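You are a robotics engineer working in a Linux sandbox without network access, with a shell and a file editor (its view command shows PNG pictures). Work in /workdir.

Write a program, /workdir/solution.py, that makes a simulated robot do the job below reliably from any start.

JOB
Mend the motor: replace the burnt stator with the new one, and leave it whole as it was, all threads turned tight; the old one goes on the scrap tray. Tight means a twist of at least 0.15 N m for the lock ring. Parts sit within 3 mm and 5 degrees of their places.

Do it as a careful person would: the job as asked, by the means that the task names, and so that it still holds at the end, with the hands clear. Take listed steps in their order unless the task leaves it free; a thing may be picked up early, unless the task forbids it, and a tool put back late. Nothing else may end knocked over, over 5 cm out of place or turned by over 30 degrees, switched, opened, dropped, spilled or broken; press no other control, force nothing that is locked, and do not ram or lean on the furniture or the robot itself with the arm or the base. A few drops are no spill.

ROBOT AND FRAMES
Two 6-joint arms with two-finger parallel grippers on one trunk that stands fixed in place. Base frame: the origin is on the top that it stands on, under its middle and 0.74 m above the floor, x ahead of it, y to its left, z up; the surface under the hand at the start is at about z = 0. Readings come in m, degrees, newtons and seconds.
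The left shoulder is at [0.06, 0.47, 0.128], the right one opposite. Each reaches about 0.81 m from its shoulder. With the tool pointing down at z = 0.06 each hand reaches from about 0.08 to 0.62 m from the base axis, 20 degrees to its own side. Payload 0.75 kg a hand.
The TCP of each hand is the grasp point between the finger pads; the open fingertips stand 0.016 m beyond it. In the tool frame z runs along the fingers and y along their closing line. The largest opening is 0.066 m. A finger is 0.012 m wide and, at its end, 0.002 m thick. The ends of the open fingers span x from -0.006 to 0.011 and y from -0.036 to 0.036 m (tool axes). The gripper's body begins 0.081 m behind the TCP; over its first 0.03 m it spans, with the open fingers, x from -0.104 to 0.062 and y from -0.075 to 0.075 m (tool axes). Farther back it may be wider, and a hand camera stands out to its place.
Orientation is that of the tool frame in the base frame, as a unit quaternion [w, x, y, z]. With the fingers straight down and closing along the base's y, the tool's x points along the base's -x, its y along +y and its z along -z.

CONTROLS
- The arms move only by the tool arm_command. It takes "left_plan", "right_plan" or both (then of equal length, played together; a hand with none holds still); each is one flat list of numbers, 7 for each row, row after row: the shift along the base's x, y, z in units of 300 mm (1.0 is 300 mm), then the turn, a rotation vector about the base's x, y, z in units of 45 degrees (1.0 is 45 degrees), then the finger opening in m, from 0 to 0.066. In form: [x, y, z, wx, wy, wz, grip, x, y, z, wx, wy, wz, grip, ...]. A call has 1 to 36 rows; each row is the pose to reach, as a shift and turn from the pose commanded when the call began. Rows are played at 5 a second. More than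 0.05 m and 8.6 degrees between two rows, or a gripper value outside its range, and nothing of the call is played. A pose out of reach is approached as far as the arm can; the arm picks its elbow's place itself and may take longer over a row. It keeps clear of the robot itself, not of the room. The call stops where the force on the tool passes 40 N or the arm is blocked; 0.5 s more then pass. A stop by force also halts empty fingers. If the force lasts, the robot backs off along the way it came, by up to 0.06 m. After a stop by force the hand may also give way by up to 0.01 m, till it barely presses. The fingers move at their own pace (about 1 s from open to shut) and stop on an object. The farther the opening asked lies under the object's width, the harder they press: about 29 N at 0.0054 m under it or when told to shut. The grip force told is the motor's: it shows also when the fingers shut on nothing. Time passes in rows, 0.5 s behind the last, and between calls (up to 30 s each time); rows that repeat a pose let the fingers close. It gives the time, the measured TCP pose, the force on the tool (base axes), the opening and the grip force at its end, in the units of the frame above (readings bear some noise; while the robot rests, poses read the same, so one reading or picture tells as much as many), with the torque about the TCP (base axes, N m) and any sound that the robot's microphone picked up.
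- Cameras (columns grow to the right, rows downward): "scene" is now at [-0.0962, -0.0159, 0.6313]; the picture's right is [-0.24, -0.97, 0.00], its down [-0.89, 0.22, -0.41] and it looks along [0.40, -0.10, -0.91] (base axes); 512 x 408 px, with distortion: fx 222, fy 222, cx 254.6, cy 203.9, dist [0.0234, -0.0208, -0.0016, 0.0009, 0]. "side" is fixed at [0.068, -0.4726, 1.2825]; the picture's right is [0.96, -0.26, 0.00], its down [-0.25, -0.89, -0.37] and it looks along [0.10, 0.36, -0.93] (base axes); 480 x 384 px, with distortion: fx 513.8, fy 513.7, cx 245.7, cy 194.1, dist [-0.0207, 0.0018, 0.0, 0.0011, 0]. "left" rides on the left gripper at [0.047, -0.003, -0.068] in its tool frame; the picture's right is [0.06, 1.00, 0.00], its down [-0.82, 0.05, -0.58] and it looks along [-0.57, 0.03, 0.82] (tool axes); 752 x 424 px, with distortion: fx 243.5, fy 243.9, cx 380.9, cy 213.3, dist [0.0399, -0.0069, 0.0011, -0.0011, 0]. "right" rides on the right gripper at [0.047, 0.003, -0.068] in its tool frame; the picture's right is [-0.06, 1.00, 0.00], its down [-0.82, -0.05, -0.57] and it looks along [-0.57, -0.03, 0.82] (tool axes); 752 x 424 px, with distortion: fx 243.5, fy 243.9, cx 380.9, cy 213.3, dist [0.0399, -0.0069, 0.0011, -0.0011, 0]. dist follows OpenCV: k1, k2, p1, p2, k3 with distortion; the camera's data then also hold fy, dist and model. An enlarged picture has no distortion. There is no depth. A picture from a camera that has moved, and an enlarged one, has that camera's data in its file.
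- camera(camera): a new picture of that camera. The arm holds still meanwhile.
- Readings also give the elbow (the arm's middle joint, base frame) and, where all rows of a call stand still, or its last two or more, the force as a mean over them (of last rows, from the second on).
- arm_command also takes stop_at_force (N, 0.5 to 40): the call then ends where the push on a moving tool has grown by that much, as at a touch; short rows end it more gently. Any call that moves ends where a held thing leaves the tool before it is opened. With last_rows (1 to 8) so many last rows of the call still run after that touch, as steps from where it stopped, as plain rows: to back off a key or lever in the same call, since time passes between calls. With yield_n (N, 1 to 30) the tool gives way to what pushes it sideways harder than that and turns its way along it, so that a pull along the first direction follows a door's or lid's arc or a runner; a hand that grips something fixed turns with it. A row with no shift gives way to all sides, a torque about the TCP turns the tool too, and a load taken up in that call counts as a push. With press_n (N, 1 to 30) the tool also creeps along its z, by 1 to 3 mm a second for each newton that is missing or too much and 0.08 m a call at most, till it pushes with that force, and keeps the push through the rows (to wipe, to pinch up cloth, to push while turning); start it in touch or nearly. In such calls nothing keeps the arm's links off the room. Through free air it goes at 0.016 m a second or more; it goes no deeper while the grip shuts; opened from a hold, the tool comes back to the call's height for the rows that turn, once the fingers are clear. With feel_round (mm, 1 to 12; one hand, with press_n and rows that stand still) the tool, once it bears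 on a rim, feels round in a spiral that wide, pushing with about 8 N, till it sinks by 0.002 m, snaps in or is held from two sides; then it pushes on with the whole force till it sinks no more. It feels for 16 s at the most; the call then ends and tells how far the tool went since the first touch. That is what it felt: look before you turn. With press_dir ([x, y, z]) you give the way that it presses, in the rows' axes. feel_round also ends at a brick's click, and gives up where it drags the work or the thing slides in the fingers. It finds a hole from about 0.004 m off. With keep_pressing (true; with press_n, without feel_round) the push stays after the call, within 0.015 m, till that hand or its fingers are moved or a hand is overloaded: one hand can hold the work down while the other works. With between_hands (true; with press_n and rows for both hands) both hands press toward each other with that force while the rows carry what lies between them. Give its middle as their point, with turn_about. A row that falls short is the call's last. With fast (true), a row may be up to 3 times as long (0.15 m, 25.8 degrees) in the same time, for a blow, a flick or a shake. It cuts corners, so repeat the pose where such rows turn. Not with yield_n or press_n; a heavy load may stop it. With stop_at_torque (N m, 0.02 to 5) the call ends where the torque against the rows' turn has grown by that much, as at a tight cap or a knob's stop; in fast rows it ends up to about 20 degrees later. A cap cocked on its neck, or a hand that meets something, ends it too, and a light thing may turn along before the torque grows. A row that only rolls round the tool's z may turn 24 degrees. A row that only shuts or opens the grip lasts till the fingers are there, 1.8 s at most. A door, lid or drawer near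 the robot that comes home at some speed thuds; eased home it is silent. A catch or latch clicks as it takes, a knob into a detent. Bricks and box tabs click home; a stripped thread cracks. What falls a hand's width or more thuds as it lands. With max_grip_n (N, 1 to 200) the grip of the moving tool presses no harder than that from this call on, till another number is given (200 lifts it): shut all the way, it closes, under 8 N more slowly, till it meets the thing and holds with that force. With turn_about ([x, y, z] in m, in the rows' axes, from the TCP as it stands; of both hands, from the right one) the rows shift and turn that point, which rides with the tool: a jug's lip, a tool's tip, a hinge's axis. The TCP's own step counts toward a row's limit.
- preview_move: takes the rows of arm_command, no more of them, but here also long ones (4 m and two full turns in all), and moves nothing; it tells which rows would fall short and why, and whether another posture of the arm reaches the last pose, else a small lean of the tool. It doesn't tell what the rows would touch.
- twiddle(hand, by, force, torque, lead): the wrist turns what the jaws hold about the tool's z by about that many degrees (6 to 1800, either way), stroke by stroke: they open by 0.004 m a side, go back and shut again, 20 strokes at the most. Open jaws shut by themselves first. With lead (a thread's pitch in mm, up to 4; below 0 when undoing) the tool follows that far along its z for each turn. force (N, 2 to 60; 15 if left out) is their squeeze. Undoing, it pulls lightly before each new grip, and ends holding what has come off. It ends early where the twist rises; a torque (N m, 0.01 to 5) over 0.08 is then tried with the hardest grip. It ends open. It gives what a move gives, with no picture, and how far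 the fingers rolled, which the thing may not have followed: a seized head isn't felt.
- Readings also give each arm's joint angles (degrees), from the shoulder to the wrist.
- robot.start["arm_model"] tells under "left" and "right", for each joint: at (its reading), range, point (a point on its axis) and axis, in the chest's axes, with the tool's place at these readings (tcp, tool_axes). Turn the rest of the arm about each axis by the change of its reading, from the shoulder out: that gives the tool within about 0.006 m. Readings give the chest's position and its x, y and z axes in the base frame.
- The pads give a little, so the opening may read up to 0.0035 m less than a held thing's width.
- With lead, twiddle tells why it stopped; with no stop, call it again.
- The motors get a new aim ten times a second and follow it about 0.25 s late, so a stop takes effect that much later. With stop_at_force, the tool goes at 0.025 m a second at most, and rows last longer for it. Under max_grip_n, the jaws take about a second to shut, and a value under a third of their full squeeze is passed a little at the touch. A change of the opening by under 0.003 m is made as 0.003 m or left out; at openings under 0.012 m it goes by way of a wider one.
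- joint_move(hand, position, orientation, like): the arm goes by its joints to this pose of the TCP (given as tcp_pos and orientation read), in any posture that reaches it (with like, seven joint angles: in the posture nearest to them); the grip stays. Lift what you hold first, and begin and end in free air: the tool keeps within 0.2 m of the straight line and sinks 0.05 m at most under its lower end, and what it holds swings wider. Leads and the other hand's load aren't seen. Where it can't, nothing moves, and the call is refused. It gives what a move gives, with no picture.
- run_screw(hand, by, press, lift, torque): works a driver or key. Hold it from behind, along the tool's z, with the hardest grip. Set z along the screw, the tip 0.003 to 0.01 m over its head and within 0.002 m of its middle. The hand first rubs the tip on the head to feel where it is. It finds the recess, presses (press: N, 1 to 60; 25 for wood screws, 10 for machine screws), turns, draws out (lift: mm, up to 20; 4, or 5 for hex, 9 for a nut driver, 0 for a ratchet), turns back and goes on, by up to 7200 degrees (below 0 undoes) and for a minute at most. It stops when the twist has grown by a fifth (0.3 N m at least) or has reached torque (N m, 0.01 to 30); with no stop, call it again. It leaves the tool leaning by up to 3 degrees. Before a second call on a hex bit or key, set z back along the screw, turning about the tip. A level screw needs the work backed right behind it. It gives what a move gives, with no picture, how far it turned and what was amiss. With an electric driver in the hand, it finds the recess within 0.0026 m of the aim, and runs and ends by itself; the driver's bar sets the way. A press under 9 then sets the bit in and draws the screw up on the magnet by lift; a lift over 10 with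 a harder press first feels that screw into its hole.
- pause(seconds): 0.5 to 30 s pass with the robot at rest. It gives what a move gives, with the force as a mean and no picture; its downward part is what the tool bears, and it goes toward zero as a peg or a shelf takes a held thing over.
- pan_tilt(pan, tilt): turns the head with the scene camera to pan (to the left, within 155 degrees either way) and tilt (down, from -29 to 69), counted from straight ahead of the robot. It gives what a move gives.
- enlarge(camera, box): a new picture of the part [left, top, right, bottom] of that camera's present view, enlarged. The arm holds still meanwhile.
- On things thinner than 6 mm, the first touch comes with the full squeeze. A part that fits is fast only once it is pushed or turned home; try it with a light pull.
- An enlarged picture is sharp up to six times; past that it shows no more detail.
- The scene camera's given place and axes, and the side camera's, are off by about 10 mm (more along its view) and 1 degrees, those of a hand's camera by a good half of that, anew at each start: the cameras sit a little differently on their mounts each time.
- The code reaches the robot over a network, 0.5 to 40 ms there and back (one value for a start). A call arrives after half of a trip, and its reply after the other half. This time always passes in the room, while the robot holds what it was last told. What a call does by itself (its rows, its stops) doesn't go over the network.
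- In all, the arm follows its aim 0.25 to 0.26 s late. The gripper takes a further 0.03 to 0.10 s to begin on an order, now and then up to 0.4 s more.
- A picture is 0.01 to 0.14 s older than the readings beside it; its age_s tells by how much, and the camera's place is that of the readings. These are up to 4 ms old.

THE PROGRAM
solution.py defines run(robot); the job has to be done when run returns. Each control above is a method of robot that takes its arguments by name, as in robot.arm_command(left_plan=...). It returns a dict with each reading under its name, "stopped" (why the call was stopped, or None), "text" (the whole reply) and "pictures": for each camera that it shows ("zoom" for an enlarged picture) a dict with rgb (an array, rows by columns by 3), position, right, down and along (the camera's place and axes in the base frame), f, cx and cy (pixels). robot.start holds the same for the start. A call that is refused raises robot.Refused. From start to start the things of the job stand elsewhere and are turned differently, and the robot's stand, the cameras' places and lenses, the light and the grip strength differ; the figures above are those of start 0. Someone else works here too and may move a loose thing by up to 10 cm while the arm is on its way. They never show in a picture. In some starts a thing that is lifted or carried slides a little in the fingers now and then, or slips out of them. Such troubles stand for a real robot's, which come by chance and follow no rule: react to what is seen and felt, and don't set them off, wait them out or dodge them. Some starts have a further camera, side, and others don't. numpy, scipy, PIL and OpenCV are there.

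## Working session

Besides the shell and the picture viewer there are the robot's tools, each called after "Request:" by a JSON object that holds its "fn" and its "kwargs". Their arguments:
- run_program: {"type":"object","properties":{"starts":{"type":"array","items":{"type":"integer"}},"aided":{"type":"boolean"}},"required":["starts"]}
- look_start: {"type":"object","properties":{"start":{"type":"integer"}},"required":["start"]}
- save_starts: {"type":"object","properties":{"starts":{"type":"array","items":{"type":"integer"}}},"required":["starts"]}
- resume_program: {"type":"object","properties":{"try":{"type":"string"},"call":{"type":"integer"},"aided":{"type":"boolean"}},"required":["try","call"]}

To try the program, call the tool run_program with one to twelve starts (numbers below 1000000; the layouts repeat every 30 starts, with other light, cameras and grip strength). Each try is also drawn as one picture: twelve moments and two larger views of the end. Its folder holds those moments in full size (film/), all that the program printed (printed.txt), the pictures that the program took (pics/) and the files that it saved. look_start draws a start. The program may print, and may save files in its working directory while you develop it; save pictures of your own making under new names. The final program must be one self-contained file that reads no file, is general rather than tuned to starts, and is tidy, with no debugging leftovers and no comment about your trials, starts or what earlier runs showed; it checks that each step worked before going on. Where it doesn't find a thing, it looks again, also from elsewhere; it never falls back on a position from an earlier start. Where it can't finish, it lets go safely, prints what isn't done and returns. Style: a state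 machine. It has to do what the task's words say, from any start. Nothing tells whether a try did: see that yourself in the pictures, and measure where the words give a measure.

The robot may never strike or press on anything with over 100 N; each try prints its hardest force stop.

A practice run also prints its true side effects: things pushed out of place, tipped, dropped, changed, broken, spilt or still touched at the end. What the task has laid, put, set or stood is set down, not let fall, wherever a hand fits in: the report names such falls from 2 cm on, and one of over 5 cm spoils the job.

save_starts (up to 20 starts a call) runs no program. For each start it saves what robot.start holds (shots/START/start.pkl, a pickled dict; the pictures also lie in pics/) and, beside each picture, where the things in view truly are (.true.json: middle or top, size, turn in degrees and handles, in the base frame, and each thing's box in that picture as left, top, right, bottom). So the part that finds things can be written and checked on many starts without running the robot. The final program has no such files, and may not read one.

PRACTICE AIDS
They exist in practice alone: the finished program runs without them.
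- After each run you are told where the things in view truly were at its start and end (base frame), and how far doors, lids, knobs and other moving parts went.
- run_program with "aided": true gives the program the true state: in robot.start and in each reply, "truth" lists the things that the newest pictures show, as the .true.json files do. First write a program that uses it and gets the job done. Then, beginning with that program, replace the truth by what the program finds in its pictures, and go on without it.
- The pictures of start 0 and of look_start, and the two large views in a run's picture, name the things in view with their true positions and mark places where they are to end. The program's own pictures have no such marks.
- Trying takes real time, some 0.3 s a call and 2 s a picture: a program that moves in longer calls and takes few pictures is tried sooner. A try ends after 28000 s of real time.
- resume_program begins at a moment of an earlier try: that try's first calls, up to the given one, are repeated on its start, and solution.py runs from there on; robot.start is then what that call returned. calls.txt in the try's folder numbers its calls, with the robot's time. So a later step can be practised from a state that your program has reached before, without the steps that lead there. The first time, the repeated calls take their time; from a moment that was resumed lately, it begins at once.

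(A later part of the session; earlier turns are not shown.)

View /workdir/v/a.png

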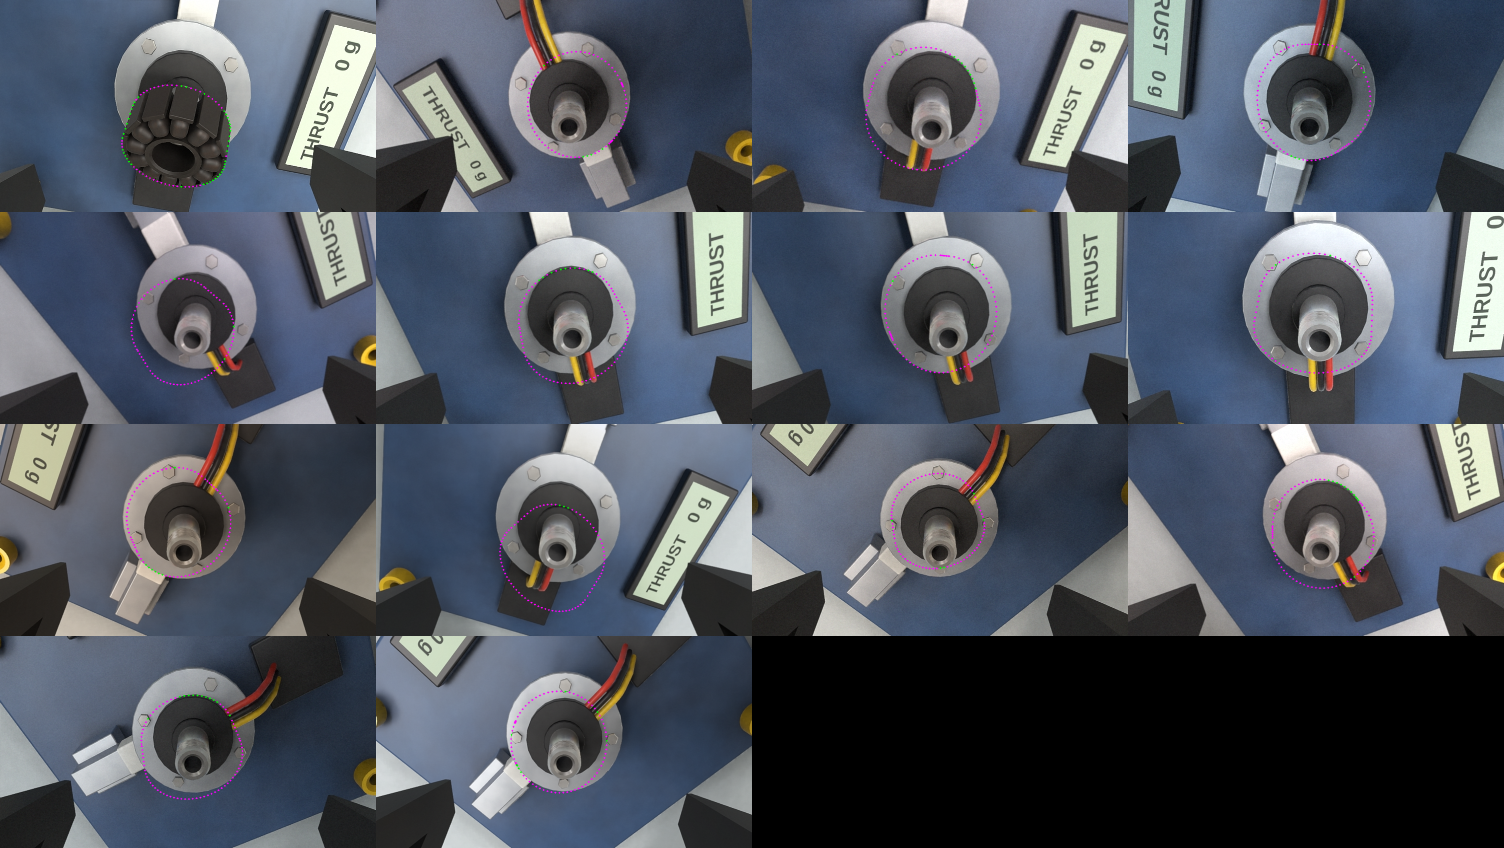

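```bash
cd /workdir && ls && cat build.sh dev.sh && wc -l src/*.py && cat src/g_things.py
```

```text
__pycache__
build.sh
dev.sh
devhelp.py
dv.py
e.py
e1.py
ed.py
geo19.pkl
harness.py
keep.pkl
lib0.py
montage.py
o1.txt
o2.txt
old
pics
play010.pkl
runs
shots
solution.py
src
start0
t_bench.py
t_e.py
t_fing.py
t_geo.py
t_geo2.py
t_geo3.py
t_geo4.py
t_hold.py
t_keep.py
t_kin.py
t_leaf.py
t_maps.py
t_mc.py
t_room.py
t_scene.py
t_servo.py
t_servo2.py
t_servo3.py
t_sweep.py
t_top.py
t_x.py
v
x_bare.py
x_body.py
x_cmd.py
x_graft.py
x_push.py
x_reach.py
x_slip.py
x_tip.py
x_trace.py
x_tw.py
#!/bin/bash
cd /workdir; cat src/*.py "$@" > solution.py; python3 -m py_compile solution.py
#!/bin/bash
# usage: dev.sh STOP MAXTRY [RUN CALL] [extra files]
cd /workdir; R=None; [ -n "$3" ] && [ "$3" != "-" ] && R="('$3',$4)"
(cat src/*.py harness.py "${@:5}"; echo "STOP='$1'; MAXTRY=$2; RESUME=$R") > solution.py; python3 -m py_compile solution.py
   83 src/a_geom.py
   92 src/b_view.py
  221 src/c_fit.py
   44 src/d_fingers.py
   50 src/e_kin.py
  261 src/f_arm.py
  379 src/g_things.py
  235 src/h_room.py
  182 src/i_sight.py
  514 src/j_job.py
 2061 total


# ---------------------------------------------------------------- the things, each in its own frame with z up

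TUBE_TOP = 0.0873
SLANT, ACROSS = 25, 60      # degrees between hand and part from which a grasp is a makeshift, and one of a lying part
CORNERS = 0.0723 * np.array([(1, 1), (-1, 1), (-1, -1), (1, -1)])


def cuboid(half, low, high):
    return np.array([(x, y, z) for x in (-half, half) for y in (-half, half) for z in (low, high)])


def square(eye, half, low, high, colour):
    """The silhouette of a flat square box."""
    edges = Edges()
    for k in range(4):
        out, across = toward(90 * k), 0.87 * half * toward(90 * k + 90)
        side_shows = eye @ out > half + 0.1 * eye[2] * (low > 0)
        middle = half * out + EZ * (low if side_shows else high)
        edges += line(middle - across, middle + across, EZ if side_shows else -out, colour, 20)
    return edges


class Thing:
    """Something to be found in pictures and kept clear of."""

    name = ""
    period = 0              # degrees of turn after which its edges look the same; 0 if it is round
    mark = ("", 0.0, 0.0)   # colour, radius and height of the patch that it is searched by
    vivid = 0.06            # by how much that patch stands out, at the least
    sure = 0.6              # the share of agreeing edges that ends a search of the table without a second round
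    detail = ()             # points round what is worth enlarging
    solids = ()             # what hides other things from a camera
    wires = ()              # lines of points, each with its radius, that do so too
    bulk = ()               # upright cylinders (x, y, radius, low, high) that the hands keep clear of

    def __init__(self):
        self.pose = None

    @property
    def place(self):
        return self.pose[:3, 3]

    @property
    def yaw(self):
        return 0.0 if self.pose is None else heading(self.pose[:3, 0])

    def stances(self):
        """Poses about its origin to fit it from: as it is believed to stand, at each turn that looks different."""
        stance = np.eye(4) if self.pose is None else frame(self.pose[:3, :3])
        return [turn(EZ, yaw) @ stance for yaw in np.arange(-self.period / 2, self.period / 2 + 1, 9)[:10]]

    def edges(self, eye):
        raise NotImplementedError

    def model(self, eye):
        edges = self.edges(eye)
        return edges[~behind(eye, edges.points, self.solids)]


class Stand(Thing):
    name, period, mark, detail = "thrust stand", 90, ("blue", 0.086, 0.01), cuboid(0.11, 0, 0.06)
    solids = [(0, 0, 0.0235, 0.052, 0.054), (0, 0, 0.015, 0.055, 0.059), (0, 0, 0.0055, 0.059, 0.085)]
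    wires = [([(x, y, 0.017), (x, y, 0.021)], 0.009) for x, y in CORNERS]
    bulk = [(0, 0, 0.092, 0, 0.016), (0, 0, 0.065, 0, 0.05), (0, 0, 0.025, 0, 0.06), (0, 0, 0.007, 0, TUBE_TOP),
            *[(x, y, 0.02, 0, 0.025) for x, y in CORNERS]]

    def edges(self, eye):
        edges = square(eye, 0.086, 0.0035, 0.0115, "blue")
        for corner in CORNERS:
            edges += outline(eye, 0.008, 0.013, 0.0242, "yellow", 24, corner)
        edges += outline(eye, 0.0248, 0.051, 0.055, "-blue", 48)
        return edges + circle(0.0029, 0.0863, "dark", 16)


class ScrapTray(Thing):
    name, period, mark, detail = "scrap tray", 90, ("red", 0.06, 0.014), cuboid(0.09, 0, 0.03)
    vivid, floor = 0.5, 0.004
    solids = [((x, y, 0), (x + dx, y + dy, 0.027))
              for x, y, dx, dy in ((-0.059, -0.059, 0.118, 0.003), (-0.059, 0.056, 0.118, 0.003),
                                   (-0.059, -0.059, 0.003, 0.118), (0.056, -0.059, 0.003, 0.118))]
    bulk = [(0, 0, 0.055, 0, floor)] + [(*(0.058 * toward(side) + along * toward(side + 90))[:2], 0.007, 0, 0.028)
                                        for side in range(0, 360, 90) for along in np.arange(-0.058, 0.05, 0.0145)]

    def edges(self, eye):
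        return square(eye, 0.06, 0.0, 0.028, "red")


class SparesTray(Thing):
    name, floor = "spares tray", 0.004
    bulk = [(0, 0, 0.055, 0, floor)] + [(*0.063 * toward(way)[:2], 0.013, 0, 0.013) for way in range(0, 360, 20)]


class Leaflet(Thing):
    """A stiff sheet that leans back from its origin, the middle of its foot."""

    name, half_width, length, up = "leaflet", 0.21, 0.297, np.array([0.454, 0.0, 0.891])
    bulk = [(depth, y, 0.02, 0, min(0.27, 0.02 + 2 * depth))
            for y in np.linspace(-0.21, 0.21, 17) for depth in np.arange(0.005, 0.19, 0.02)]

    @classmethod
    def border(cls, beyond):
        """Points on a line that runs at some distance round the sheet."""
        half, shares = (cls.half_width + beyond) * EY, np.linspace(0, 1, 20)[:, None]
        foot, top = -beyond * (EX if beyond > 0 else cls.up), (cls.length + beyond) * cls.up
        corners = [foot - half, foot + half, top + half, top - half]
        return np.concatenate([a + shares * (b - a) for a, b in zip(corners, np.roll(corners, 1, 0))])


class Grasp(typing.NamedTuple):
    """A way to take a part: the hand's yaw and tilt to it, the fingertips' height on it, and its width there."""

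    side: float
    tilt: float
    height: float
    width: float

    def tool(self, pose):
        """The tool's pose for a part that stands or lies at a pose."""
        past_axis = shift(0, 0, 0.005 * (abs(self.tilt) > ACROSS))
        return pose @ hand_pose(self.height * EZ, self.side, self.tilt) @ past_axis


class Part(Thing):
    """A part of the motor. Its origin is the middle of its underside."""

    seat = 0.0              # height of its origin on the stand
    entry = TUBE_TOP        # the height from which down the stand guides it
    lift = 0.045            # how far it has to be raised from its seat to be taken away
    push = 6.0              # the most force that it needs to go home (N)
    snaps = False           # whether it is heard going home
    grip, width = 0.0, 0.0  # height of the fingertips on it, and its width there
    sides = range(0, 360, 15)       # the hand's yaws from which it is taken
    tilts = (0, 10, 15, 20)
    belly, repose = 0.0, 90         # when it lies on its side: the height at which it is taken, and its axis' lean
    lying_tilts, stoop = (85, 75, 65), 35   # the hand's angles to its axis then, and the hand's lean to stand it up
    proof = 0.6             # the share of its edges that has to agree with a pose that it may have fallen into
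    sure = 0.77
    repeat = 15             # degrees of turn after which it fits the stand as before
    pattern = None          # colour, radii and height of the pattern that tells its turn

    def __init__(self):
        super().__init__()
        self.home_yaw, self.missed = 0.0, []    # its turn on the stand; tool poses at which taking it has failed

    @property
    def top(self):
        return max(solid[4] for solid in self.bulk)

    @property
    def lies(self):
        return lean(self.pose) > 50

    @property
    def cocked(self):
        return lean(self.pose) > 10

    def grasp(self, side, tilt=0):
        height = self.belly if abs(tilt) > ACROSS else self.grip + 0.003 * (abs(tilt) > SLANT)
        return Grasp(side, tilt, height, self.width)

    def grasps(self):
        """The grasps that are fit to work with."""
        return [self.grasp(side, tilt) for tilt in self.tilts for side in self.sides]

    def lying_grasps(self):
        return [self.grasp(side, sign * tilt) for tilt in self.lying_tilts for side, sign in ((270, 1), (90, -1))]

    def makeshifts(self):
        """The grasps that serve only to fetch it from an awkward place, or to stand it up."""
        if self.lies:
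            return self.lying_grasps()
        return [self.grasp(side, tilt) for tilt in (28, -28, 35, -35) for side in range(0, 360, 30)]

    def hold(self, side, tilt):
        """Its pose in the tool's frame when it is taken so; if it lay, once it is stood up."""
        return inv(self.grasp(side, np.clip(tilt, -self.stoop, self.stoop)).tool(np.eye(4)))

    def perches(self):
        """Poses to fit it from when it hangs on the tube's top, about that."""
        hanging = shift(0, 0, self.entry - TUBE_TOP - 0.004) @ turn(EZ, self.yaw)
        return [hanging] + [turn(toward(way), tip) @ hanging for tip in (14, 28) for way in range(0, 360, 45)]

    def tumbles(self):
        """Poses to fit it from after a fall, about the point under its colour patch."""
        _, radius, height = self.mark
        return [turn(EZ, self.yaw)] + [shift(0, 0, radius) @ turn(EZ, yaw) @ turn(EX, tip) @ shift(0, 0, -height)
                                       for tip, step in ((35, 45), (self.repose, 20)) for yaw in range(0, 360, step)]


class Guard(Part):
    name, period, mark = "wire guard", 90, ("yellow", 0.012, 0.137)
    seat, entry, lift, push, snaps = 0.012, 0.0242, 0.125, 33.0, True
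    grip, width, sides, repeat = 0.128, 0.024, (45, 135, 225, 315), 90
    detail = np.concatenate([cuboid(0.012, 0.125, 0.146), *[cuboid(0.01, -0.02, 0.03) + (x, y, 0) for x, y in CORNERS]])
    solids = [(0, 0, 0.016, 0.12, 0.124), (0, 0, 0.011, 0.126, 0.144)]
    hoops = ((0.1021, 0.0769), (0.1021, 0.0989), (0.07, 0.121), (0.04, 0.121))
    wires = ([([radius * toward(way) + z * EZ for way in range(0, 361, 15)], 0.0013) for radius, z in hoops]
             + [([radius * toward(way) + z * EZ for radius, z in ((0, 0.121), (0.08, 0.121), (0.102, 0.099))], 0.0013)
                for way in range(0, 360, 45)]
             + [([(x, y, 0), (x, y, 0.077)], 0.0025) for x, y in CORNERS] + [([0.131 * EZ, 0.139 * EZ], 0.013)])
    bulk = [(0, 0, 0.104, 0.075, 0.123), (0, 0, 0.016, 0.119, 0.146), *[(x, y, 0.003, 0, 0.1) for x, y in CORNERS]]

    def tumbles(self):
        knob = shift(0, 0, self.mark[2])
        return [knob @ turn(toward(way), tip) @ turn(EZ, yaw) @ inv(knob)
                for tip in (8, 18) for way in range(0, 360, 45) for yaw in range(0, self.period, 10)]

    def edges(self, eye):
        edges = outline(eye, 0.012, 0.1248, 0.1453, "yellow", 48, bevel=0.001)
        for radius, z in self.hoops:
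            edges += wire(circle(radius, z, "wire", 48), 0.0013)
        for k in range(8):
            out, across = toward(45 * k), toward(45 * k + 90)
            edges += wire(line(0.02 * out + 0.121 * EZ, 0.08 * out + 0.121 * EZ, across, "wire", 10), 0.0013)
            if k % 2:
                edges += wire(line(0.1022 * out + 0.006 * EZ, 0.1022 * out + 0.07 * EZ, across, "wire", 20), 0.0025)
        return edges


class Rotor(Part):
    name, mark, detail = "rotor", ("teal", 0.0188, 0.018), cuboid(0.025, -0.005, 0.055)
    seat, entry, push, snaps = 0.06, 0.0797, 33.0, True
    grip, width, sides, tilts, repeat = 0.0445, 0.018, (90, 270), (0, -8, 8), 180
    belly, repose, lying_tilts, stoop = 0.051, 111, (73,), 55
    pattern = ("orange", np.linspace(0.025, 0.08, 12), 0.039)
    solids = [(0, 0, 0.0175, 0.001, 0.028), (0, 0, 0.008, 0.03, 0.052),
              ((-0.087, -0.009, 0.036), (0.087, 0.009, 0.042))]
    bulk = [(0, 0, 0.019, 0, 0.044), (0, 0, 0.01, 0, 0.054),
            *[(x, 0, 0.011, 0.034, 0.044) for x in np.arange(-0.08, 0.081, 0.016)]]

    def makeshifts(self):
        by_bell = [Grasp(side + roll, sign * tilt, 0.014, 0.0376)
                   for side, sign in ((270, 1), (90, -1)) for roll in (0, -20, 20) for tilt in (72, 85, 98, 111)]
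        return super().makeshifts() + (by_bell if self.lies else [])

    def edges(self, eye):
        shoulder = 0.0302 if np.hypot(*eye[:2]) > 1.5 * eye[2] else 0.0292
        return (outline(eye, 0.0188, 0.0, shoulder, "teal", 64, bevel=0.001)
                + outline(eye, 0.009, 0.043, 0.0534, "any", 32, bevel=0.001))


class Ring(Part):
    name, mark, detail = "lock ring", ("yellow", 0.012, 0.006), cuboid(0.02, -0.005, 0.015)
    seat, lift, push = 0.0772, 0.03, 4.0
    grip, width, tilts, belly, proof = 0.0025, 0.024, (0,), 0.0044, 0.74
    vivid, thread_start, pitch = 0.16, 0.0801, 0.001
    solids = [(0, 0, 0.0108, 0.0005, 0.008)]
    bulk = [(0, 0, 0.012, 0, 0.009)]

    def edges(self, eye):
        return outline(eye, 0.0119, 0.0, 0.0088, "yellow", 56) + circle(0.0061, 0.0088, "any", 24)


class NewStator(Part):
    name, mark, detail = "new stator", ("coil", 0.0153, 0.01), cuboid(0.024, -0.005, 0.02)
    seat = 0.0622
    grip, width, repeat, belly, sure = 0.005, 0.0305, 30, 0.0075, 0.65
    pattern = ("copper", np.linspace(0.0105, 0.0125, 4), 0.0142)
    solids = [(0, 0, 0.0135, 0.002, 0.0125)]
    bulk = [(0, 0, 0.016, 0, 0.015)]

    def edges(self, eye):
        face = 0.015 * (eye[2] > 0.0075)
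        return (outline(eye, 0.0153, 0.0017, 0.0133, "green", 72)
                + circle(0.00835, face, "green", 36) + circle(0.0063, face, "any", 24))


class OldStator(NewStator):
    name, mark, pattern, proof, sure = "burnt stator", ("dark", 0.0153, 0.008), None, 0.8, 0.8

    def edges(self, eye):
        return outline(eye, 0.0153, 0.0017, 0.0133, "dark", 72)


# ---------------------------------------------------------------- finding things in pictures

def hidden_by(poses, stencil):
    """A test of which points lie in the stencil, or behind some things at their poses; all in a camera's frame."""
    for thing, T in poses.items():
        for points, radius in thing.wires:
            stencil.stroke(apply(T, points), radius)

    def hidden(points):
        flat = points.reshape(-1, 3)
        out = stencil(flat)
        for thing, T in poses.items():
            out |= behind(inv(T)[:3, 3], apply(inv(T), flat), thing.solids)
        return out.reshape(points.shape[:-1])

    return hidden


def sweep(view, camera, thing, centre, span, covered=None):
    """Places on the level of centre, within span of it, where a picture shows the thing's colour patch; best first."""
    colour, radius, height = thing.mark
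    image = np.maximum(view.map(colour), np.median(view.map(colour)))
    step = np.clip(radius / 3, 0.004, 0.012)
    grid = np.stack(np.meshgrid(*[np.arange(-s, s + 1e-6, step) for s in span], [height], indexing="ij"), -1)[:, :, 0]
    means = []
    for spots in (circle(0.45 * radius, 0, "", 7) + circle(0.8 * radius, 0, "", 13), circle(1.65 * radius, 0, "", 16)):
        points = apply(inv(camera), (centre + grid)[:, :, None] + spots.points)
        pixels = view.project(points)
        valid = view.inside(pixels) & (points[..., 2] > 0.02) & (True if covered is None else ~covered(points))
        means.append(((view.sample(image, pixels) * valid).sum(2) / np.maximum(valid.sum(2), 1), valid.mean(2)))
    score = (means[0][0] - means[1][0]) * np.minimum(1, 2 * np.minimum(means[0][1], means[1][1])) ** 2
    peaks = (score == ndimage.maximum_filter(score, int(2 * radius / step) + 1)) & (score > thing.vivid)
    return (centre + grid[peaks] - height * EZ)[np.argsort(-score[peaks])]


def align(views, camera, thing, place, stances, slack, covered=None):
    """The best fit of a thing that is near a place in about one of some stances."""
    distance = np.linalg.norm(place - camera[:3, 3])
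    reach = 1000 * np.clip(0.3 * thing.mark[1], 0.005, 0.009) / distance
    tries = []
    for stance in stances:
        guess = inv(camera) @ shift(*place) @ stance
        for scale in (0.94, 1.0, 1.06):
            scaled = shift(*((scale - 1) * apply(guess, thing.mark[2] * EZ))) @ guess
            pose, score = best_shift(views[-1], thing.model, scaled, 0.7 * thing.mark[1] / distance, covered)
            rough = refine(views[-1:], thing.model, pose, slack, [reach, reach / 2], covered, guess)
            tries.append((rough.share() + score, rough.pose, guess))
    return max((refine(views, thing.model, pose, slack, [reach, reach / 2, reach / 4, 4], covered, guess)
                for _, pose, guess in sorted(tries, key=lambda t: -t[0])[:3]), key=Fit.share)


def pattern_turn(view, part, T, covered=None):
    """By how many degrees a part's pattern is turned from its x axis; None if it can't be made out."""
    (colour, radii, height), period = part.pattern, part.repeat
    points = apply(T, [circle(radius, height, "", 360).points for radius in radii])
    pixels = view.project(points)
    valid = view.inside(pixels) & (True if covered is None else ~covered(points))
    values = view.sample(view.map(colour), pixels) * valid
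    folded = values.reshape(-1, period).sum(0) / np.maximum(valid.reshape(-1, period).sum(0), len(radii) / 2)
    if folded.max() - folded.min() < 0.04:
        return None
    weight = np.maximum(folded - (0.65 * folded.max() + 0.35 * folded.min()), 0)
    return np.angle((weight * np.exp(2j * np.pi * (np.arange(period) + 0.5) / period)).sum()) * period / (2 * np.pi)


def survey_maps(view, camera, known):
    """Which pixels show marks or edges, not plain surface, and which show the known solids."""
    colours = cv2.GaussianBlur(view.rgb, (0, 0), 1.0)
    contrast = cv2.morphologyEx(colours, cv2.MORPH_GRADIENT, np.ones((3, 3), np.uint8)).max(2)
    busy = (contrast / (colours.mean(2) + 25) > 0.075).astype(np.float32)
    masked = np.zeros_like(busy)
    for x, y, radius, low, high in known:
        rims = np.concatenate([circle(radius + 0.02, z, "", 16, (x, y)).points for z in (low, high + 0.005)])
        cv2.fillConvexPoly(masked, cv2.convexHull(view.project(apply(inv(camera), rims)).astype(np.int32)), 1)
    return busy * (1 - masked), masked


def table_outline(view, camera, known):
    """Where the plain table ends, along rays that fan out from under the camera."""
    ways = np.array([toward(way) for way in range(-80, 81)])
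    points = camera[:3, 3] * (1, 1, 0) + ways[:, None] * np.arange(0.25, 0.95, 0.004)[:, None]
    met = view.sample(survey_maps(view, camera, known)[0], view.project(apply(inv(camera), points))) > 0.5
    met[:, -1] = True
    return points[np.arange(len(ways)), ndimage.median_filter(met.argmax(1), 5)]


def find_leaflet(view, camera, known):
    """The pose at which the leaflet's sheet best covers a printed area with plain surroundings, or None."""
    busy, masked = survey_maps(view, camera, known)
    printed = cv2.morphologyEx(busy, cv2.MORPH_CLOSE, cv2.getStructuringElement(cv2.MORPH_ELLIPSE, (21, 21)))
    printed = cv2.GaussianBlur(cv2.morphologyEx(printed, cv2.MORPH_OPEN, np.ones((7, 7), np.uint8)), (0, 0), 2)
    places = np.stack(np.meshgrid(np.arange(0.25, 0.65, 0.01), np.arange(-0.3, 0.3, 0.01), [0]), -1).reshape(-1, 1, 3)
    found = (0.0, None)
    for yaw in range(-24, 25, 3):
        means = []
        for beyond in (-0.02, 0.02):
            pixels = view.project(apply(inv(camera), places + apply(turn(EZ, yaw), Leaflet.border(beyond))))
            shows = (1 - view.sample(masked, pixels)) * view.inside(pixels)
            means.append((view.sample(printed, pixels) * shows).sum(1) / (shows.sum(1) + 3))
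        score = means[0] - means[1]
        if score.max() > found[0]:
            found = (score.max(), shift(*places[score.argmax(), 0]) @ turn(EZ, yaw))
    return found[1]
```

```bash
cd /workdir && cat src/i_sight.py
```

```text
# ---------------------------------------------------------------- keeping the room up to date from pictures

GOOD = 0.55     # the share of a model's edges that has to agree with a picture
CLEAR = 0.7     # the share from which no other pose is tried
SURE = 0.77     # the share from which no other place is tried


class Lost(Trouble):
    def __init__(self, thing, how="isn't seen where it was expected"):
        super().__init__(f"the {thing.name} {how}")
        self.thing = thing


class Sight:
    def __init__(self, room):
        self.room = room

    def hidden(self, eye, thing, pose=None):
        """What hides a thing from an eye. With the pose in which it sees the stand, all that is on that goes along."""
        room = self.room
        poses = {other: inv(eye.camera()) @ other.pose for other in room.things(thing) if other.solids}
        if pose is not None:
            poses |= {part: pose @ inv(room.stand.pose) @ part.pose for part in filter(room.on_stand, room.parts)}
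        return hidden_by(poses, eye.cover())

    def note(self, eye, views, thing, fit):
        """Takes a fit as a thing's pose."""
        room, pose = self.room, eye.camera() @ fit.pose
        if lean(pose) < 5 or thing not in room.parts:
            pose = upright(pose)
        elif lean(pose) > 50:
            pose = levelled(pose)
        pose[2, 3] *= thing in room.parts
        if thing is room.stand:
            room.move_stand(pose)
        thing.pose = pose
        if thing in room.parts:
            if room.on_stand(thing) and not thing.cocked:
                room.centre(thing)
            self.note_turn(eye, views, thing)

    def note_turn(self, eye, views, part):
        """Takes a part's turn from its pattern, as the sharpest picture that holds all of it shows it."""
        if part.pattern and not part.lies:
            T, hidden = inv(eye.camera()) @ part.pose, self.hidden(eye, part)
            rim = apply(T, circle(part.pattern[1][-1], part.pattern[2], "").points)
            view = views[-1] if views[-1].inside(views[-1].project(rim)).mean() > 0.8 else views[0]
            part.pose = part.pose @ turn(EZ, pattern_turn(view, part, T, hidden) or 0)

    def search(self, eye, view, thing, centre, span, tries=4, least=GOOD):
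        """Looks for a thing within span of a place, first where nothing else is known. Gives its fit, or None."""
        camera, hidden = eye.camera(), self.hidden(eye, thing)
        places = sweep(view, camera, thing, centre, span, hidden)
        places = places[np.hypot(*places[:, :2].T) > 0.07][:25]
        taken = behind(camera[:3, 3], places + thing.mark[2] * EZ, self.room.obstacles(thing, robot=False))
        slack = [0.02, 0.02, 0.01 if isinstance(eye, Arm) or thing.period else 0.003, 1.5, 1.5, 10]
        found = []
        for place in places[np.argsort(taken, kind="stable")][:tries]:
            views = eye.closer(view, apply(inv(camera), place + thing.detail))
            fit = align(views, camera, thing, place, thing.stances(), slack, hidden)
            if fit.share() < CLEAR and thing in self.room.parts and isinstance(eye, Arm):
                fallen = align(views, camera, thing, place, thing.tumbles(), [0.02, 0.02, 0.02, 15, 15, 15], hidden)
                fit = fallen if fallen.share() > max(fit.share() + 0.1, thing.proof) else fit
            if fit.share() > least and fit.shown > (0.45 if thing in self.room.parts else 0.3):
                found.append((-fit.share(), views, fit))
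                if fit.share() > SURE:
                    break
        if not found:
            return None
        _, views, fit = best(found)
        self.note(eye, views, thing, fit)
        return fit

    def locate(self, arm, part, views=None, least=GOOD):
        """Measures the pose of a part that is about where it is believed to be. Tells whether it is there."""
        camera, hidden = arm.camera(), self.hidden(arm, part)
        guess, slack = inv(camera) @ part.pose, [0.01, 0.01, 0.005, 1, 1, 5]
        views = views or arm.closer(arm.look(), apply(guess, part.detail))
        fit = refine(views, part.model, guess, slack, [20, 12, 8, 5, 4], hidden)
        if fit.share() < CLEAR:
            fit = max(fit, align(views, camera, part, part.place, part.stances(), slack, hidden), key=Fit.share)
        there = fit.share() > least and fit.shown > 0.45 and np.linalg.norm((fit.pose - guess)[:3, 3]) < 0.03
        if there:
            self.note(arm, views, part, fit)
        return there

    def seated(self, arm, part, views, least=GOOD):
        """Tells whether a part is on the stand, and measures its pose there."""
        there = self.tube_covered(arm, views[-1]) if part is self.room.old else self.locate(arm, part, views, least)
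        return there and self.room.on_stand(part)

    def perched(self, arm, part, views):
        """Tells whether a part hangs on the top of the stand's tube, and measures its pose there."""
        top = apply(self.room.stand.pose, TUBE_TOP * EZ)
        fit = align(views, arm.camera(), part, top, part.perches(), [0.003] * 3 + [10] * 3, self.hidden(arm, part))
        there = fit.share() > (0.4 if part is self.room.old else part.proof)
        if there:
            self.note(arm, views, part, fit)
        return there and self.room.on_stand(part)

    def tube_covered(self, arm, view):
        """Whether something dark hides the middle of the stand's bright tube, as the burnt stator does."""
        T = inv(arm.camera()) @ self.room.stand.pose
        front = 0.0055 * unit(inv(T)[:3, 3] * (1, 1, 0))
        pixels = view.project(apply(T, front + np.array([0.069, 0.07, 0.071, 0.081, 0.082, 0.083])[:, None] * EZ))
        middle, top = -view.sample(view.map("dark"), pixels).reshape(2, 3).mean(1)
        return middle < 0.79 * top

    def fingers(self, arm):
        """Fits the fingers in the hand's camera, which tells how that sits on the hand."""
        views = arm.closer(arm.look(), apply(arm.tool_in_camera, finger_edges(arm.opening).points))
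        return find_fingers(views, arm.tool_in_camera, arm.opening)

    def stand(self, arm, detail=None):
        """Measures the hand's pose against the stand, and the held part's in the hand. Gives the pictures."""
        stand, view = self.room.stand, arm.look()
        if arm.held:
            self.hold(arm, [view])
        guess, slack = inv(arm.camera()) @ stand.pose, [0.005] * 3 + [1.0] * 3
        fit = refine([view], stand.model, guess, slack, [30, 20, 12, 8, 5], self.hidden(arm, stand))
        if fit.share() < CLEAR or not arm.anchored:
            other = self.stand_near(arm, view, guess)
            fit = other if other.share() > fit.share() + 0.1 * arm.anchored else fit
        if fit.share() < GOOD:
            raise Lost(stand)
        views = [view] if detail is None else arm.closer(view, apply(fit.pose @ inv(stand.pose), detail))
        fit = refine(views, stand.model, fit.pose, slack, [8, 5, 4], self.hidden(arm, stand, fit.pose))
        if arm.held and not self.hold(arm, views):
            raise Trouble(f"the {arm.held.name} isn't made out in the fingers")
        if arm.anchored and np.linalg.norm((fit.pose - guess)[:3, 3]) > 0.015:
            if fit.share() < CLEAR:
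                raise Lost(stand)
            self.note(arm, views, stand, fit)
        arm.anchor(stand.pose @ inv(fit.pose) @ arm.tool_in_camera)
        return views

    def stand_near(self, arm, view, guess):
        """The best fit of the stand within some centimetres and degrees of a guess."""
        stand, place, tries, fits = self.room.stand, guess[:3, 3], [], []
        for roll, scale in itertools.product((-5, 0, 5), (0.92, 1, 1.08)):
            pose = shift(*scale * place) @ turn(unit(place), roll) @ frame(guess[:3, :3])
            tries.append(best_shift(view, stand.model, pose, 0.2, self.hidden(arm, stand, pose)))
        for pose, _ in sorted(tries, key=lambda t: -t[1])[:3]:
            for reaches in ([40, 25], [25, 15], [15, 8, 5]):
                hidden = self.hidden(arm, stand, pose)
                fit = refine([view], stand.model, pose, [0.03] * 3 + [5] * 3, reaches, hidden, guess)
                pose = fit.pose
            fits.append(fit)
        return max(fits, key=Fit.share)

    def hold(self, arm, views=None):
        """Measures how the held part sits in the fingers. Tells whether it was made out."""
        part, guess, cover = arm.held, arm.tool_in_camera @ arm.hold, arm.cover()
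        views = views or arm.closer(arm.look(), apply(guess, part.detail))
        fit = max((refine(views, part.model, guess, [0.002] * 3 + [2] * 3, reaches, cover)
                   for reaches in ([8, 5, 4], [20, 12, 8, 5, 4])), key=Fit.share)
        if fit.share() < SURE:
            other = self.slipped(arm, views, guess, cover)
            fit = other if other.share() > fit.share() + 0.03 else fit
        if fit.share() > GOOD:
            arm.hold = inv(arm.tool_in_camera) @ fit.pose
            arm.carry()
        return fit.share() > GOOD

    def slipped(self, arm, views, guess, cover):
        """The best fit of a held part that may have slid along its axis and swung between the fingers."""
        part, hinge = arm.held, arm.tool_in_camera[:3, 1]

        def body(eye):
            edges = part.model(eye)
            return edges[edges.colour != "wire"]

        def fit_from(pose, model):
            start = best_shift(views[0], model, pose, 0.08, cover)[0]
            return refine(views, model, start, [0.005] * 3 + [3, 3, 8], [30, 20, 12, 8, 5, 4], cover, pose)

        slid = max((fit_from(guess @ shift(0, 0, slide * MM), body) for slide in range(-15, 16, 5)), key=Fit.share)
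        gripped = frame(guess[:3, :3]) @ shift(0, 0, -part.grip)
        return max((fit_from(shift(*apply(pose, part.grip * EZ)) @ turn(hinge, swing) @ gripped, part.model)
                    for pose in (guess, slid.pose) for swing in (0, -4, 4, -8, 8, -13, 13, -20, 20)), key=Fit.share)
```

```bash
cd /workdir && sed -n 1,330p src/j_job.py
```

```text
# ---------------------------------------------------------------- what the hands can do

HOVER = 0.05
WHOLE_TABLE = np.array([0.3, 0.0, 0.0]), (0.36, 0.6)


class Worker:
    def __init__(self, robot):
        self.robot, self.head = robot, Head(robot)
        self.arms = self.left, self.right = Arm(robot, "left"), Arm(robot, "right")
        self.room = Room([arm.chain.shoulder for arm in self.arms])
        self.sight, self.busy = Sight(self.room), set(self.arms)

    def travel(self, arm, goal):
        """Goes straight up, over whatever is in the way, and straight down to a goal. The other arm makes room."""
        for other in self.busy - {arm}:
            self.rest(other)
        self.busy.add(arm)
        self.fly(arm, goal)

    def fly(self, arm, goal):
        way = self.room.way(arm, arm.pose(), goal, arm.held, arm.hold)[1]
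        for leg in ([arm.pose(), way[0]], way, [way[-1], goal]):
            if np.abs(leg[-1] - leg[0]).max() > 0.002:
                arm.follow([pose for a, b in zip(leg, leg[1:]) for pose in arm.line(a, b, 0.025)])

    def rest(self, arm):
        """Takes a hand to straight ahead of its shoulder, where it is out of the way and hides nothing."""
        if arm in self.busy:
            place = arm.chain.shoulder * (1, 1, 0) + (0.31, 0, max(0.25, arm.tip()[2] * (not arm.anchored)))
            level = turn(EZ, -yaw_of(arm.pose())) @ frame(arm.pose()[:3, :3]) if arm.held else DOWN
            self.fly(arm, shift(*place) @ level @ shift(*-TIP))
            self.busy.remove(arm)

    def nearer_arm(self, place):
        return min(self.arms, key=lambda arm: np.linalg.norm(place - arm.chain.shoulder))

    def view_pose(self, arm, place, height, aback=0.0):
        """A pose from which the hand's camera sees a place, as near over it as the arm reaches with ease."""
        way = heading(place - arm.chain.shoulder)
        poses = [hand_pose(place * (1, 1, 0) + height * EZ + ahead * EX - back * toward(way), way, tilt)
                 for ahead in (0, 0.04, 0.08, 0.12)
                 for back in aback + np.array([0, 0.04, 0.08, 0.12, 0.16, -0.04, -0.08]) for tilt in (0, 10, 20)]
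        return max(poses, key=lambda pose: min(arm.reach(pose), 0.02))

    def overview(self, pan=0):
        for arm in self.arms:
            self.rest(arm)
        self.robot.pan_tilt(pan=pan, tilt=58)
        return self.head.look()

    def find(self, thing):
        """Searches for a thing: where it last was, with the head, then all over the table with the hands' cameras."""
        if thing.pose is not None and self.back_on_stand(thing):
            return
        last = WHOLE_TABLE[0] if thing.pose is None else thing.place * (1, 1, 0)
        for least in (thing.sure, GOOD):
            if any(self.scan(thing, place, least) for place in self.likely_places(thing, last)):
                return
        raise Trouble(f"the {thing.name} isn't seen anywhere")

    def likely_places(self, thing, last):
        yield last
        for pan in (0, 20, -20):
            if self.sight.search(self.head, self.overview(pan), thing, *WHOLE_TABLE):
                yield thing.place
        places = [np.array([x, y, 0.0]) for y in (0.0, 0.2, 0.42, -0.2, -0.42) for x in (0.15, 0.33) if x > abs(y) / 2]
        yield from sorted(places, key=lambda place: np.linalg.norm(place - last))

    def scan(self, thing, place, least):
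        """Looks for a thing on the table round a place, with the nearer hand's camera. Tells whether it is there."""
        arm = self.nearer_arm(place)
        if self.room.stand.pose is not None and thing is not self.room.stand:
            self.anchor(arm)
        self.travel(arm, self.view_pose(arm, place, 0.2, 0.04))
        return bool(self.sight.search(arm, arm.look(), thing, place * (1, 1, 0), (0.2, 0.2), least=least))

    def back_on_stand(self, part):
        """Looks whether a part that was lost over the stand has fallen onto it."""
        room, arm = self.room, self.nearer_arm(part.place)
        if part not in room.parts or np.hypot(*(part.place - room.stand.place)[:2]) > 0.15:
            return False
        seat = shift(*room.seat(part)[:3, 3]) @ turn(EZ, part.yaw)
        self.anchor(arm)
        self.travel(arm, self.view_pose(arm, room.stand.place, part.seat + part.grip + HOVER))
        views = self.sight.stand(arm, apply(seat, part.detail))
        lost, part.pose = part.pose, seat
        if not (self.sight.seated(arm, part, views, part.proof) or self.sight.perched(arm, part, views)):
            part.pose = lost
        return part.pose is not lost

    def calibrate(self, arm):
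        """Measures how a hand's camera sits, turning the hand till the fingers stand out against the table."""
        self.rest(arm)
        self.busy.add(arm)
        fits, place = [], arm.tip()
        for yaw in (60, 100, 20):
            arm.move(hand_pose(place, -np.sign(place[1]) * yaw))
            fits.append(self.sight.fingers(arm))
            if fits[-1].share() > 0.9:
                break
        fit = max(fits, key=Fit.share)
        if fit.share() < 0.7:
            raise Trouble(f"the {arm.name} camera doesn't make out its fingers")
        arm.tool_in_camera = fit.pose

    def anchor(self, arm):
        """Calibrates an arm on the stand before its first work."""
        if not arm.anchored:
            self.travel(arm, self.view_pose(arm, self.room.stand.place, 0.21, 0.04))
            self.sight.stand(arm)

    def examine(self, arm, part):
        """Measures where a part is from close by. Tells whether it was seen."""
        if not self.room.on_stand(part):
            return self.sight.locate(arm, part)
        return self.sight.seated(arm, part, self.sight.stand(arm, apply(part.pose, part.detail)))

    def holder(self, part):
        return next((arm for arm in self.arms if arm.held is part), None)

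    def take(self, part, then=None):
        """Grips a part where it is now, and pulls it clear if that is on the stand. Gives the arm that has it."""
        for _ in range(4):
            arm = self.holder(part)
            sure = not arm or self.sight.hold(arm)
            if not arm:
                arm = self.room.best_arm(self.arms, part, then)
                self.grip(arm, part, self.approach(arm, part, then))
            if self.room.on_stand(part):
                arm.move(raised(arm.pose(), part.entry + 0.008 - part.place[2]), 0.004)
            slant = lean(DOWN @ arm.hold)
            if slant < SLANT and sure:
                return arm
            (self.put_by if slant < 45 else self.lay_clear if arm.span > part.width else self.stand_up)(arm)
        raise Trouble(f"the {part.name} can't be taken squarely")

    def approach(self, arm, part, then=None):
        """Brings the open hand over a part, following it if it has been moved. Gives the grasp to take it by."""
        self.anchor(arm)
        arm.set_grip(OPEN)
        for _ in range(4):
            grasp = self.room.best_grasp(arm, part, then)[1]
            planned = grasp.tool(part.pose)
            self.travel(arm, planned @ shift(0, 0, -HOVER))
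            if self.room.on_stand(part):
                self.sight.note_turn(arm, self.sight.stand(arm), part)
            elif not (lean(part.pose) > 5 and self.sight.locate(arm, part)
                      or self.sight.search(arm, arm.look(), part, part.place, (0.13, 0.13), 2)):
                part.missed.append(planned)
                raise Lost(part)
            change = difference(grasp.tool(part.pose), planned)
            if np.linalg.norm(change[:3]) < 0.02 and np.linalg.norm(change[3:]) < np.radians(16):
                return grasp
        raise Trouble(f"the {part.name} doesn't stay in one place")

    def grip(self, arm, part, grasp):
        """From over a part: looks once more, brings the fingers round it and shuts them."""
        arm.span = grasp.width
        arm.set_grip(arm.span + SPARE)
        arm.move(raised(grasp.tool(part.pose), part.top - part.grip + 0.008), 0.015)
        yaw, loose = part.yaw, not self.room.on_stand(part)
        part.missed += [grasp.tool(part.pose)] * loose
        if not self.examine(arm, part) and (loose or part is self.room.ring):
            raise Lost(part)
        all_round = part.repeat <= 30 and not part.lies
        target = grasp.tool(part.pose @ turn(EZ, (yaw - part.yaw) * all_round))
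        arm.move(target, 0.008)
        arm.settle(target, height=0.0015, tries=9)
        if np.linalg.norm(arm.miss(target)[:3]) > 0.004:
            raise Trouble(f"the fingers don't get round the {part.name}")
        arm.set_grip(0.0)
        if not arm.holds():
            raise Lost(part, f"isn't between the fingers, which shut to {arm.opening / MM:.0f} mm")
        arm.held, arm.hold, part.missed = part, inv(arm.pose()) @ part.pose, []

    def release(self, arm, height):
        """Opens the fingers a little and draws the hand up."""
        part, arm.held = arm.held, None
        part.pose = raised(upright(part.pose @ shift(0, 0, part.grip)), -part.grip)
        arm.set_grip(arm.span + SPARE)
        arm.move(raised(arm.pose(), height), 0.008)

    def lower(self, arm):
        """Lowers the held part till something bears it, and lets go."""
        part = arm.held
        if not arm.feel(-1, 3.0, part.place[2] + 0.025):
            raise Trouble(f"nothing bears the {part.name} where it was to stand")
        arm.relax()
        self.release(arm, part.top - part.grip + 0.015)

    def set_down(self, arm, pose):
        """From over a pose: sets the held part down there and checks that it stands."""
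        part = arm.held
        self.sight.hold(arm)
        arm.move(raised(pose, 0.012) @ inv(arm.hold), 0.01)
        self.lower(arm)
        if not self.sight.locate(arm, part):
            raise Lost(part)

    def free_place(self, arm, hold, stance=np.eye(4)):
        pose = self.room.parking(arm, arm.held, hold, stance)[1]
        if pose is None:
            raise Trouble(f"there is no room on the table for the {arm.held.name}")
        return pose

    def put_by(self, arm):
        pose = self.free_place(arm, arm.hold)
        self.room.shunned.append(pose[:3, 3])
        self.travel(arm, raised(pose, MARGIN) @ inv(arm.hold))
        self.set_down(arm, pose)
        self.room.shunned.pop()

    def stand_up(self, arm):
        """Sets a part that was taken lying down with a leaning hand, so that it tips onto its underside."""
        hold = arm.held.hold(90, -90 * np.sign(arm.hold[0, 2]))
        self.leave(arm, self.free_place(arm, hold), hold)

    def lay_clear(self, arm):
        """Lays the rotor, taken lying by its bell, where there is room to take it by its nut."""
        stance = shift(0, 0, 0.029) @ turn(EX, arm.held.repose)
        self.leave(arm, self.free_place(arm, arm.hold, stance), arm.hold)

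    def leave(self, arm, pose, hold):
        part = arm.held
        self.travel(arm, raised(pose, MARGIN) @ inv(hold))
        self.lower(arm)
        part.pose = pose

    def put_on_tray(self, arm):
        tray = self.room.scrap
        for _ in range(4):
            place = tray.place
            self.travel(arm, self.view_pose(arm, place, 0.13, 0.03))
            if not self.sight.search(arm, arm.look(), tray, place, (0.13, 0.13), 2):
                raise Lost(tray)
            if np.linalg.norm(tray.place - place) < 0.025:
                pose = self.room.best_drop(arm, arm.held, arm.hold)[1]
                self.travel(arm, raised(pose, HOVER + 0.01) @ inv(arm.hold))
                return self.set_down(arm, pose)
        raise Trouble("the scrap tray doesn't stay in one place")

    def mount(self, arm):
        """Puts the held part on the stand, pushes it as far as it goes and lets go."""
        part, stand = arm.held, self.room.stand
        seat = inv(stand.pose) @ self.room.best_seat(arm, part, arm.hold)[1]

        def at(height):
            return raised(stand.pose @ seat, height - part.seat) @ inv(arm.hold)

        def look():
            detail = np.concatenate([apply(pose, part.detail) for pose in (part.pose, stand.pose @ seat)])
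            self.sight.stand(arm, detail)

        for _ in range(3):
            self.travel(arm, at(part.seat + part.lift))
            look()
            if np.hypot(*(part.place - stand.place)[:2]) < 0.015:
                break
        arm.move(at(part.seat + part.lift))
        for _ in range(4):
            arm.move(at(part.entry + 0.01), 0.01)
            look()
            arm.settle(at(part.entry + 0.007), arm.hold[:3, 3], within=0.001, height=0.003, tries=3)
            look()
            if self.enter(arm, at(part.entry)):
                break
            arm.move(raised(arm.pose(), 0.008), 0.004)
        else:
            raise Trouble(f"the {part.name} doesn't find its way onto the stand")
        arm.feel(-1, part.push, part.entry - part.seat + 0.05)
        arm.relax()
        if not arm.snapped and np.hypot(*(arm.tip() - stand.place)[:2]) > 0.008:
            raise Trouble(f"the {part.name} has slipped off the stand's axis")
        self.release(arm, part.top - part.grip + 0.012)
        self.room.centre(part)
        if part.snaps and not arm.snapped:
            raise Trouble(f"the {part.name} wasn't heard to snap home")

    def enter(self, arm, target):
        """Lowers the held part past the stand's entry, steering it all the way. Tells whether it went in."""
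        part, blocked = arm.held, 0
        for _ in range(24):
            miss = arm.miss(target, arm.hold[:3, 3])
            if miss[2] > 0.004:
                return True
            height, drop = part.place[2], blocked % 2 == 0 and np.hypot(*miss[:2]) < 0.0008 + 0.3 * max(-miss[2], 0)
            arm.steer(target, arm.hold[:3, 3], 0.002 * drop)
            blocked = blocked + 1 if height - part.place[2] < 0.0005 and (drop or blocked % 2) else 0
            if blocked > 8:
                break
        return False

    def check_seat(self, arm, part, height):
        """Looks whether a part sits on the stand, no higher than it should."""
        if not (self.room.on_stand(part) and self.examine(arm, part)):
            raise Lost(part)
        if part.place[2] > height + 0.0013:
            raise Trouble(f"the {part.name} sits {(part.place[2] - height) / MM:.1f} mm too high")

    def on_thread(self, ring):
        return self.room.on_stand(ring) and not ring.cocked and not self.holder(ring)

    def grip_ring(self, arm, roll):
        """Takes a fresh grip on the ring on the stand, with the wrist rolled for a stroke."""
        ring = self.room.ring
        self.grip(arm, ring, ring.grasp(heading(ring.place - arm.chain.shoulder) + roll - ring.yaw))

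    def twist(self, arm, start, angles, lean_on):
        """Turns the hand from its pose at the grip about the thread, following the pitch and leaning along it."""
        axis = shift(*self.room.stand.place)
        way = arm.solve([axis @ turn(EZ, angle) @ inv(axis) @ raised(start, Ring.pitch * angle / 360 + lean_on)
                         for angle in angles])
        arm.play(way, onward=True)
        return np.hypot(*(arm.held.place - self.room.stand.place)[:2])

    def unscrew(self, arm):
        """Turns the ring, stroke by stroke, till a light pull lifts it off."""
        ring = self.room.ring
        self.approach(arm, ring)
        for _ in range(8):
            self.grip_ring(arm, -150)
            start, last = arm.pose(), ring.place[2] > ring.thread_start - 0.001
            for angles in np.split(np.arange(7.5, 301, 7.5), 4):
                if self.twist(arm, start, angles, 0.001) > 0.004:
                    break
            if last:
                arm.feel(1, 5.0, 0.008)
```

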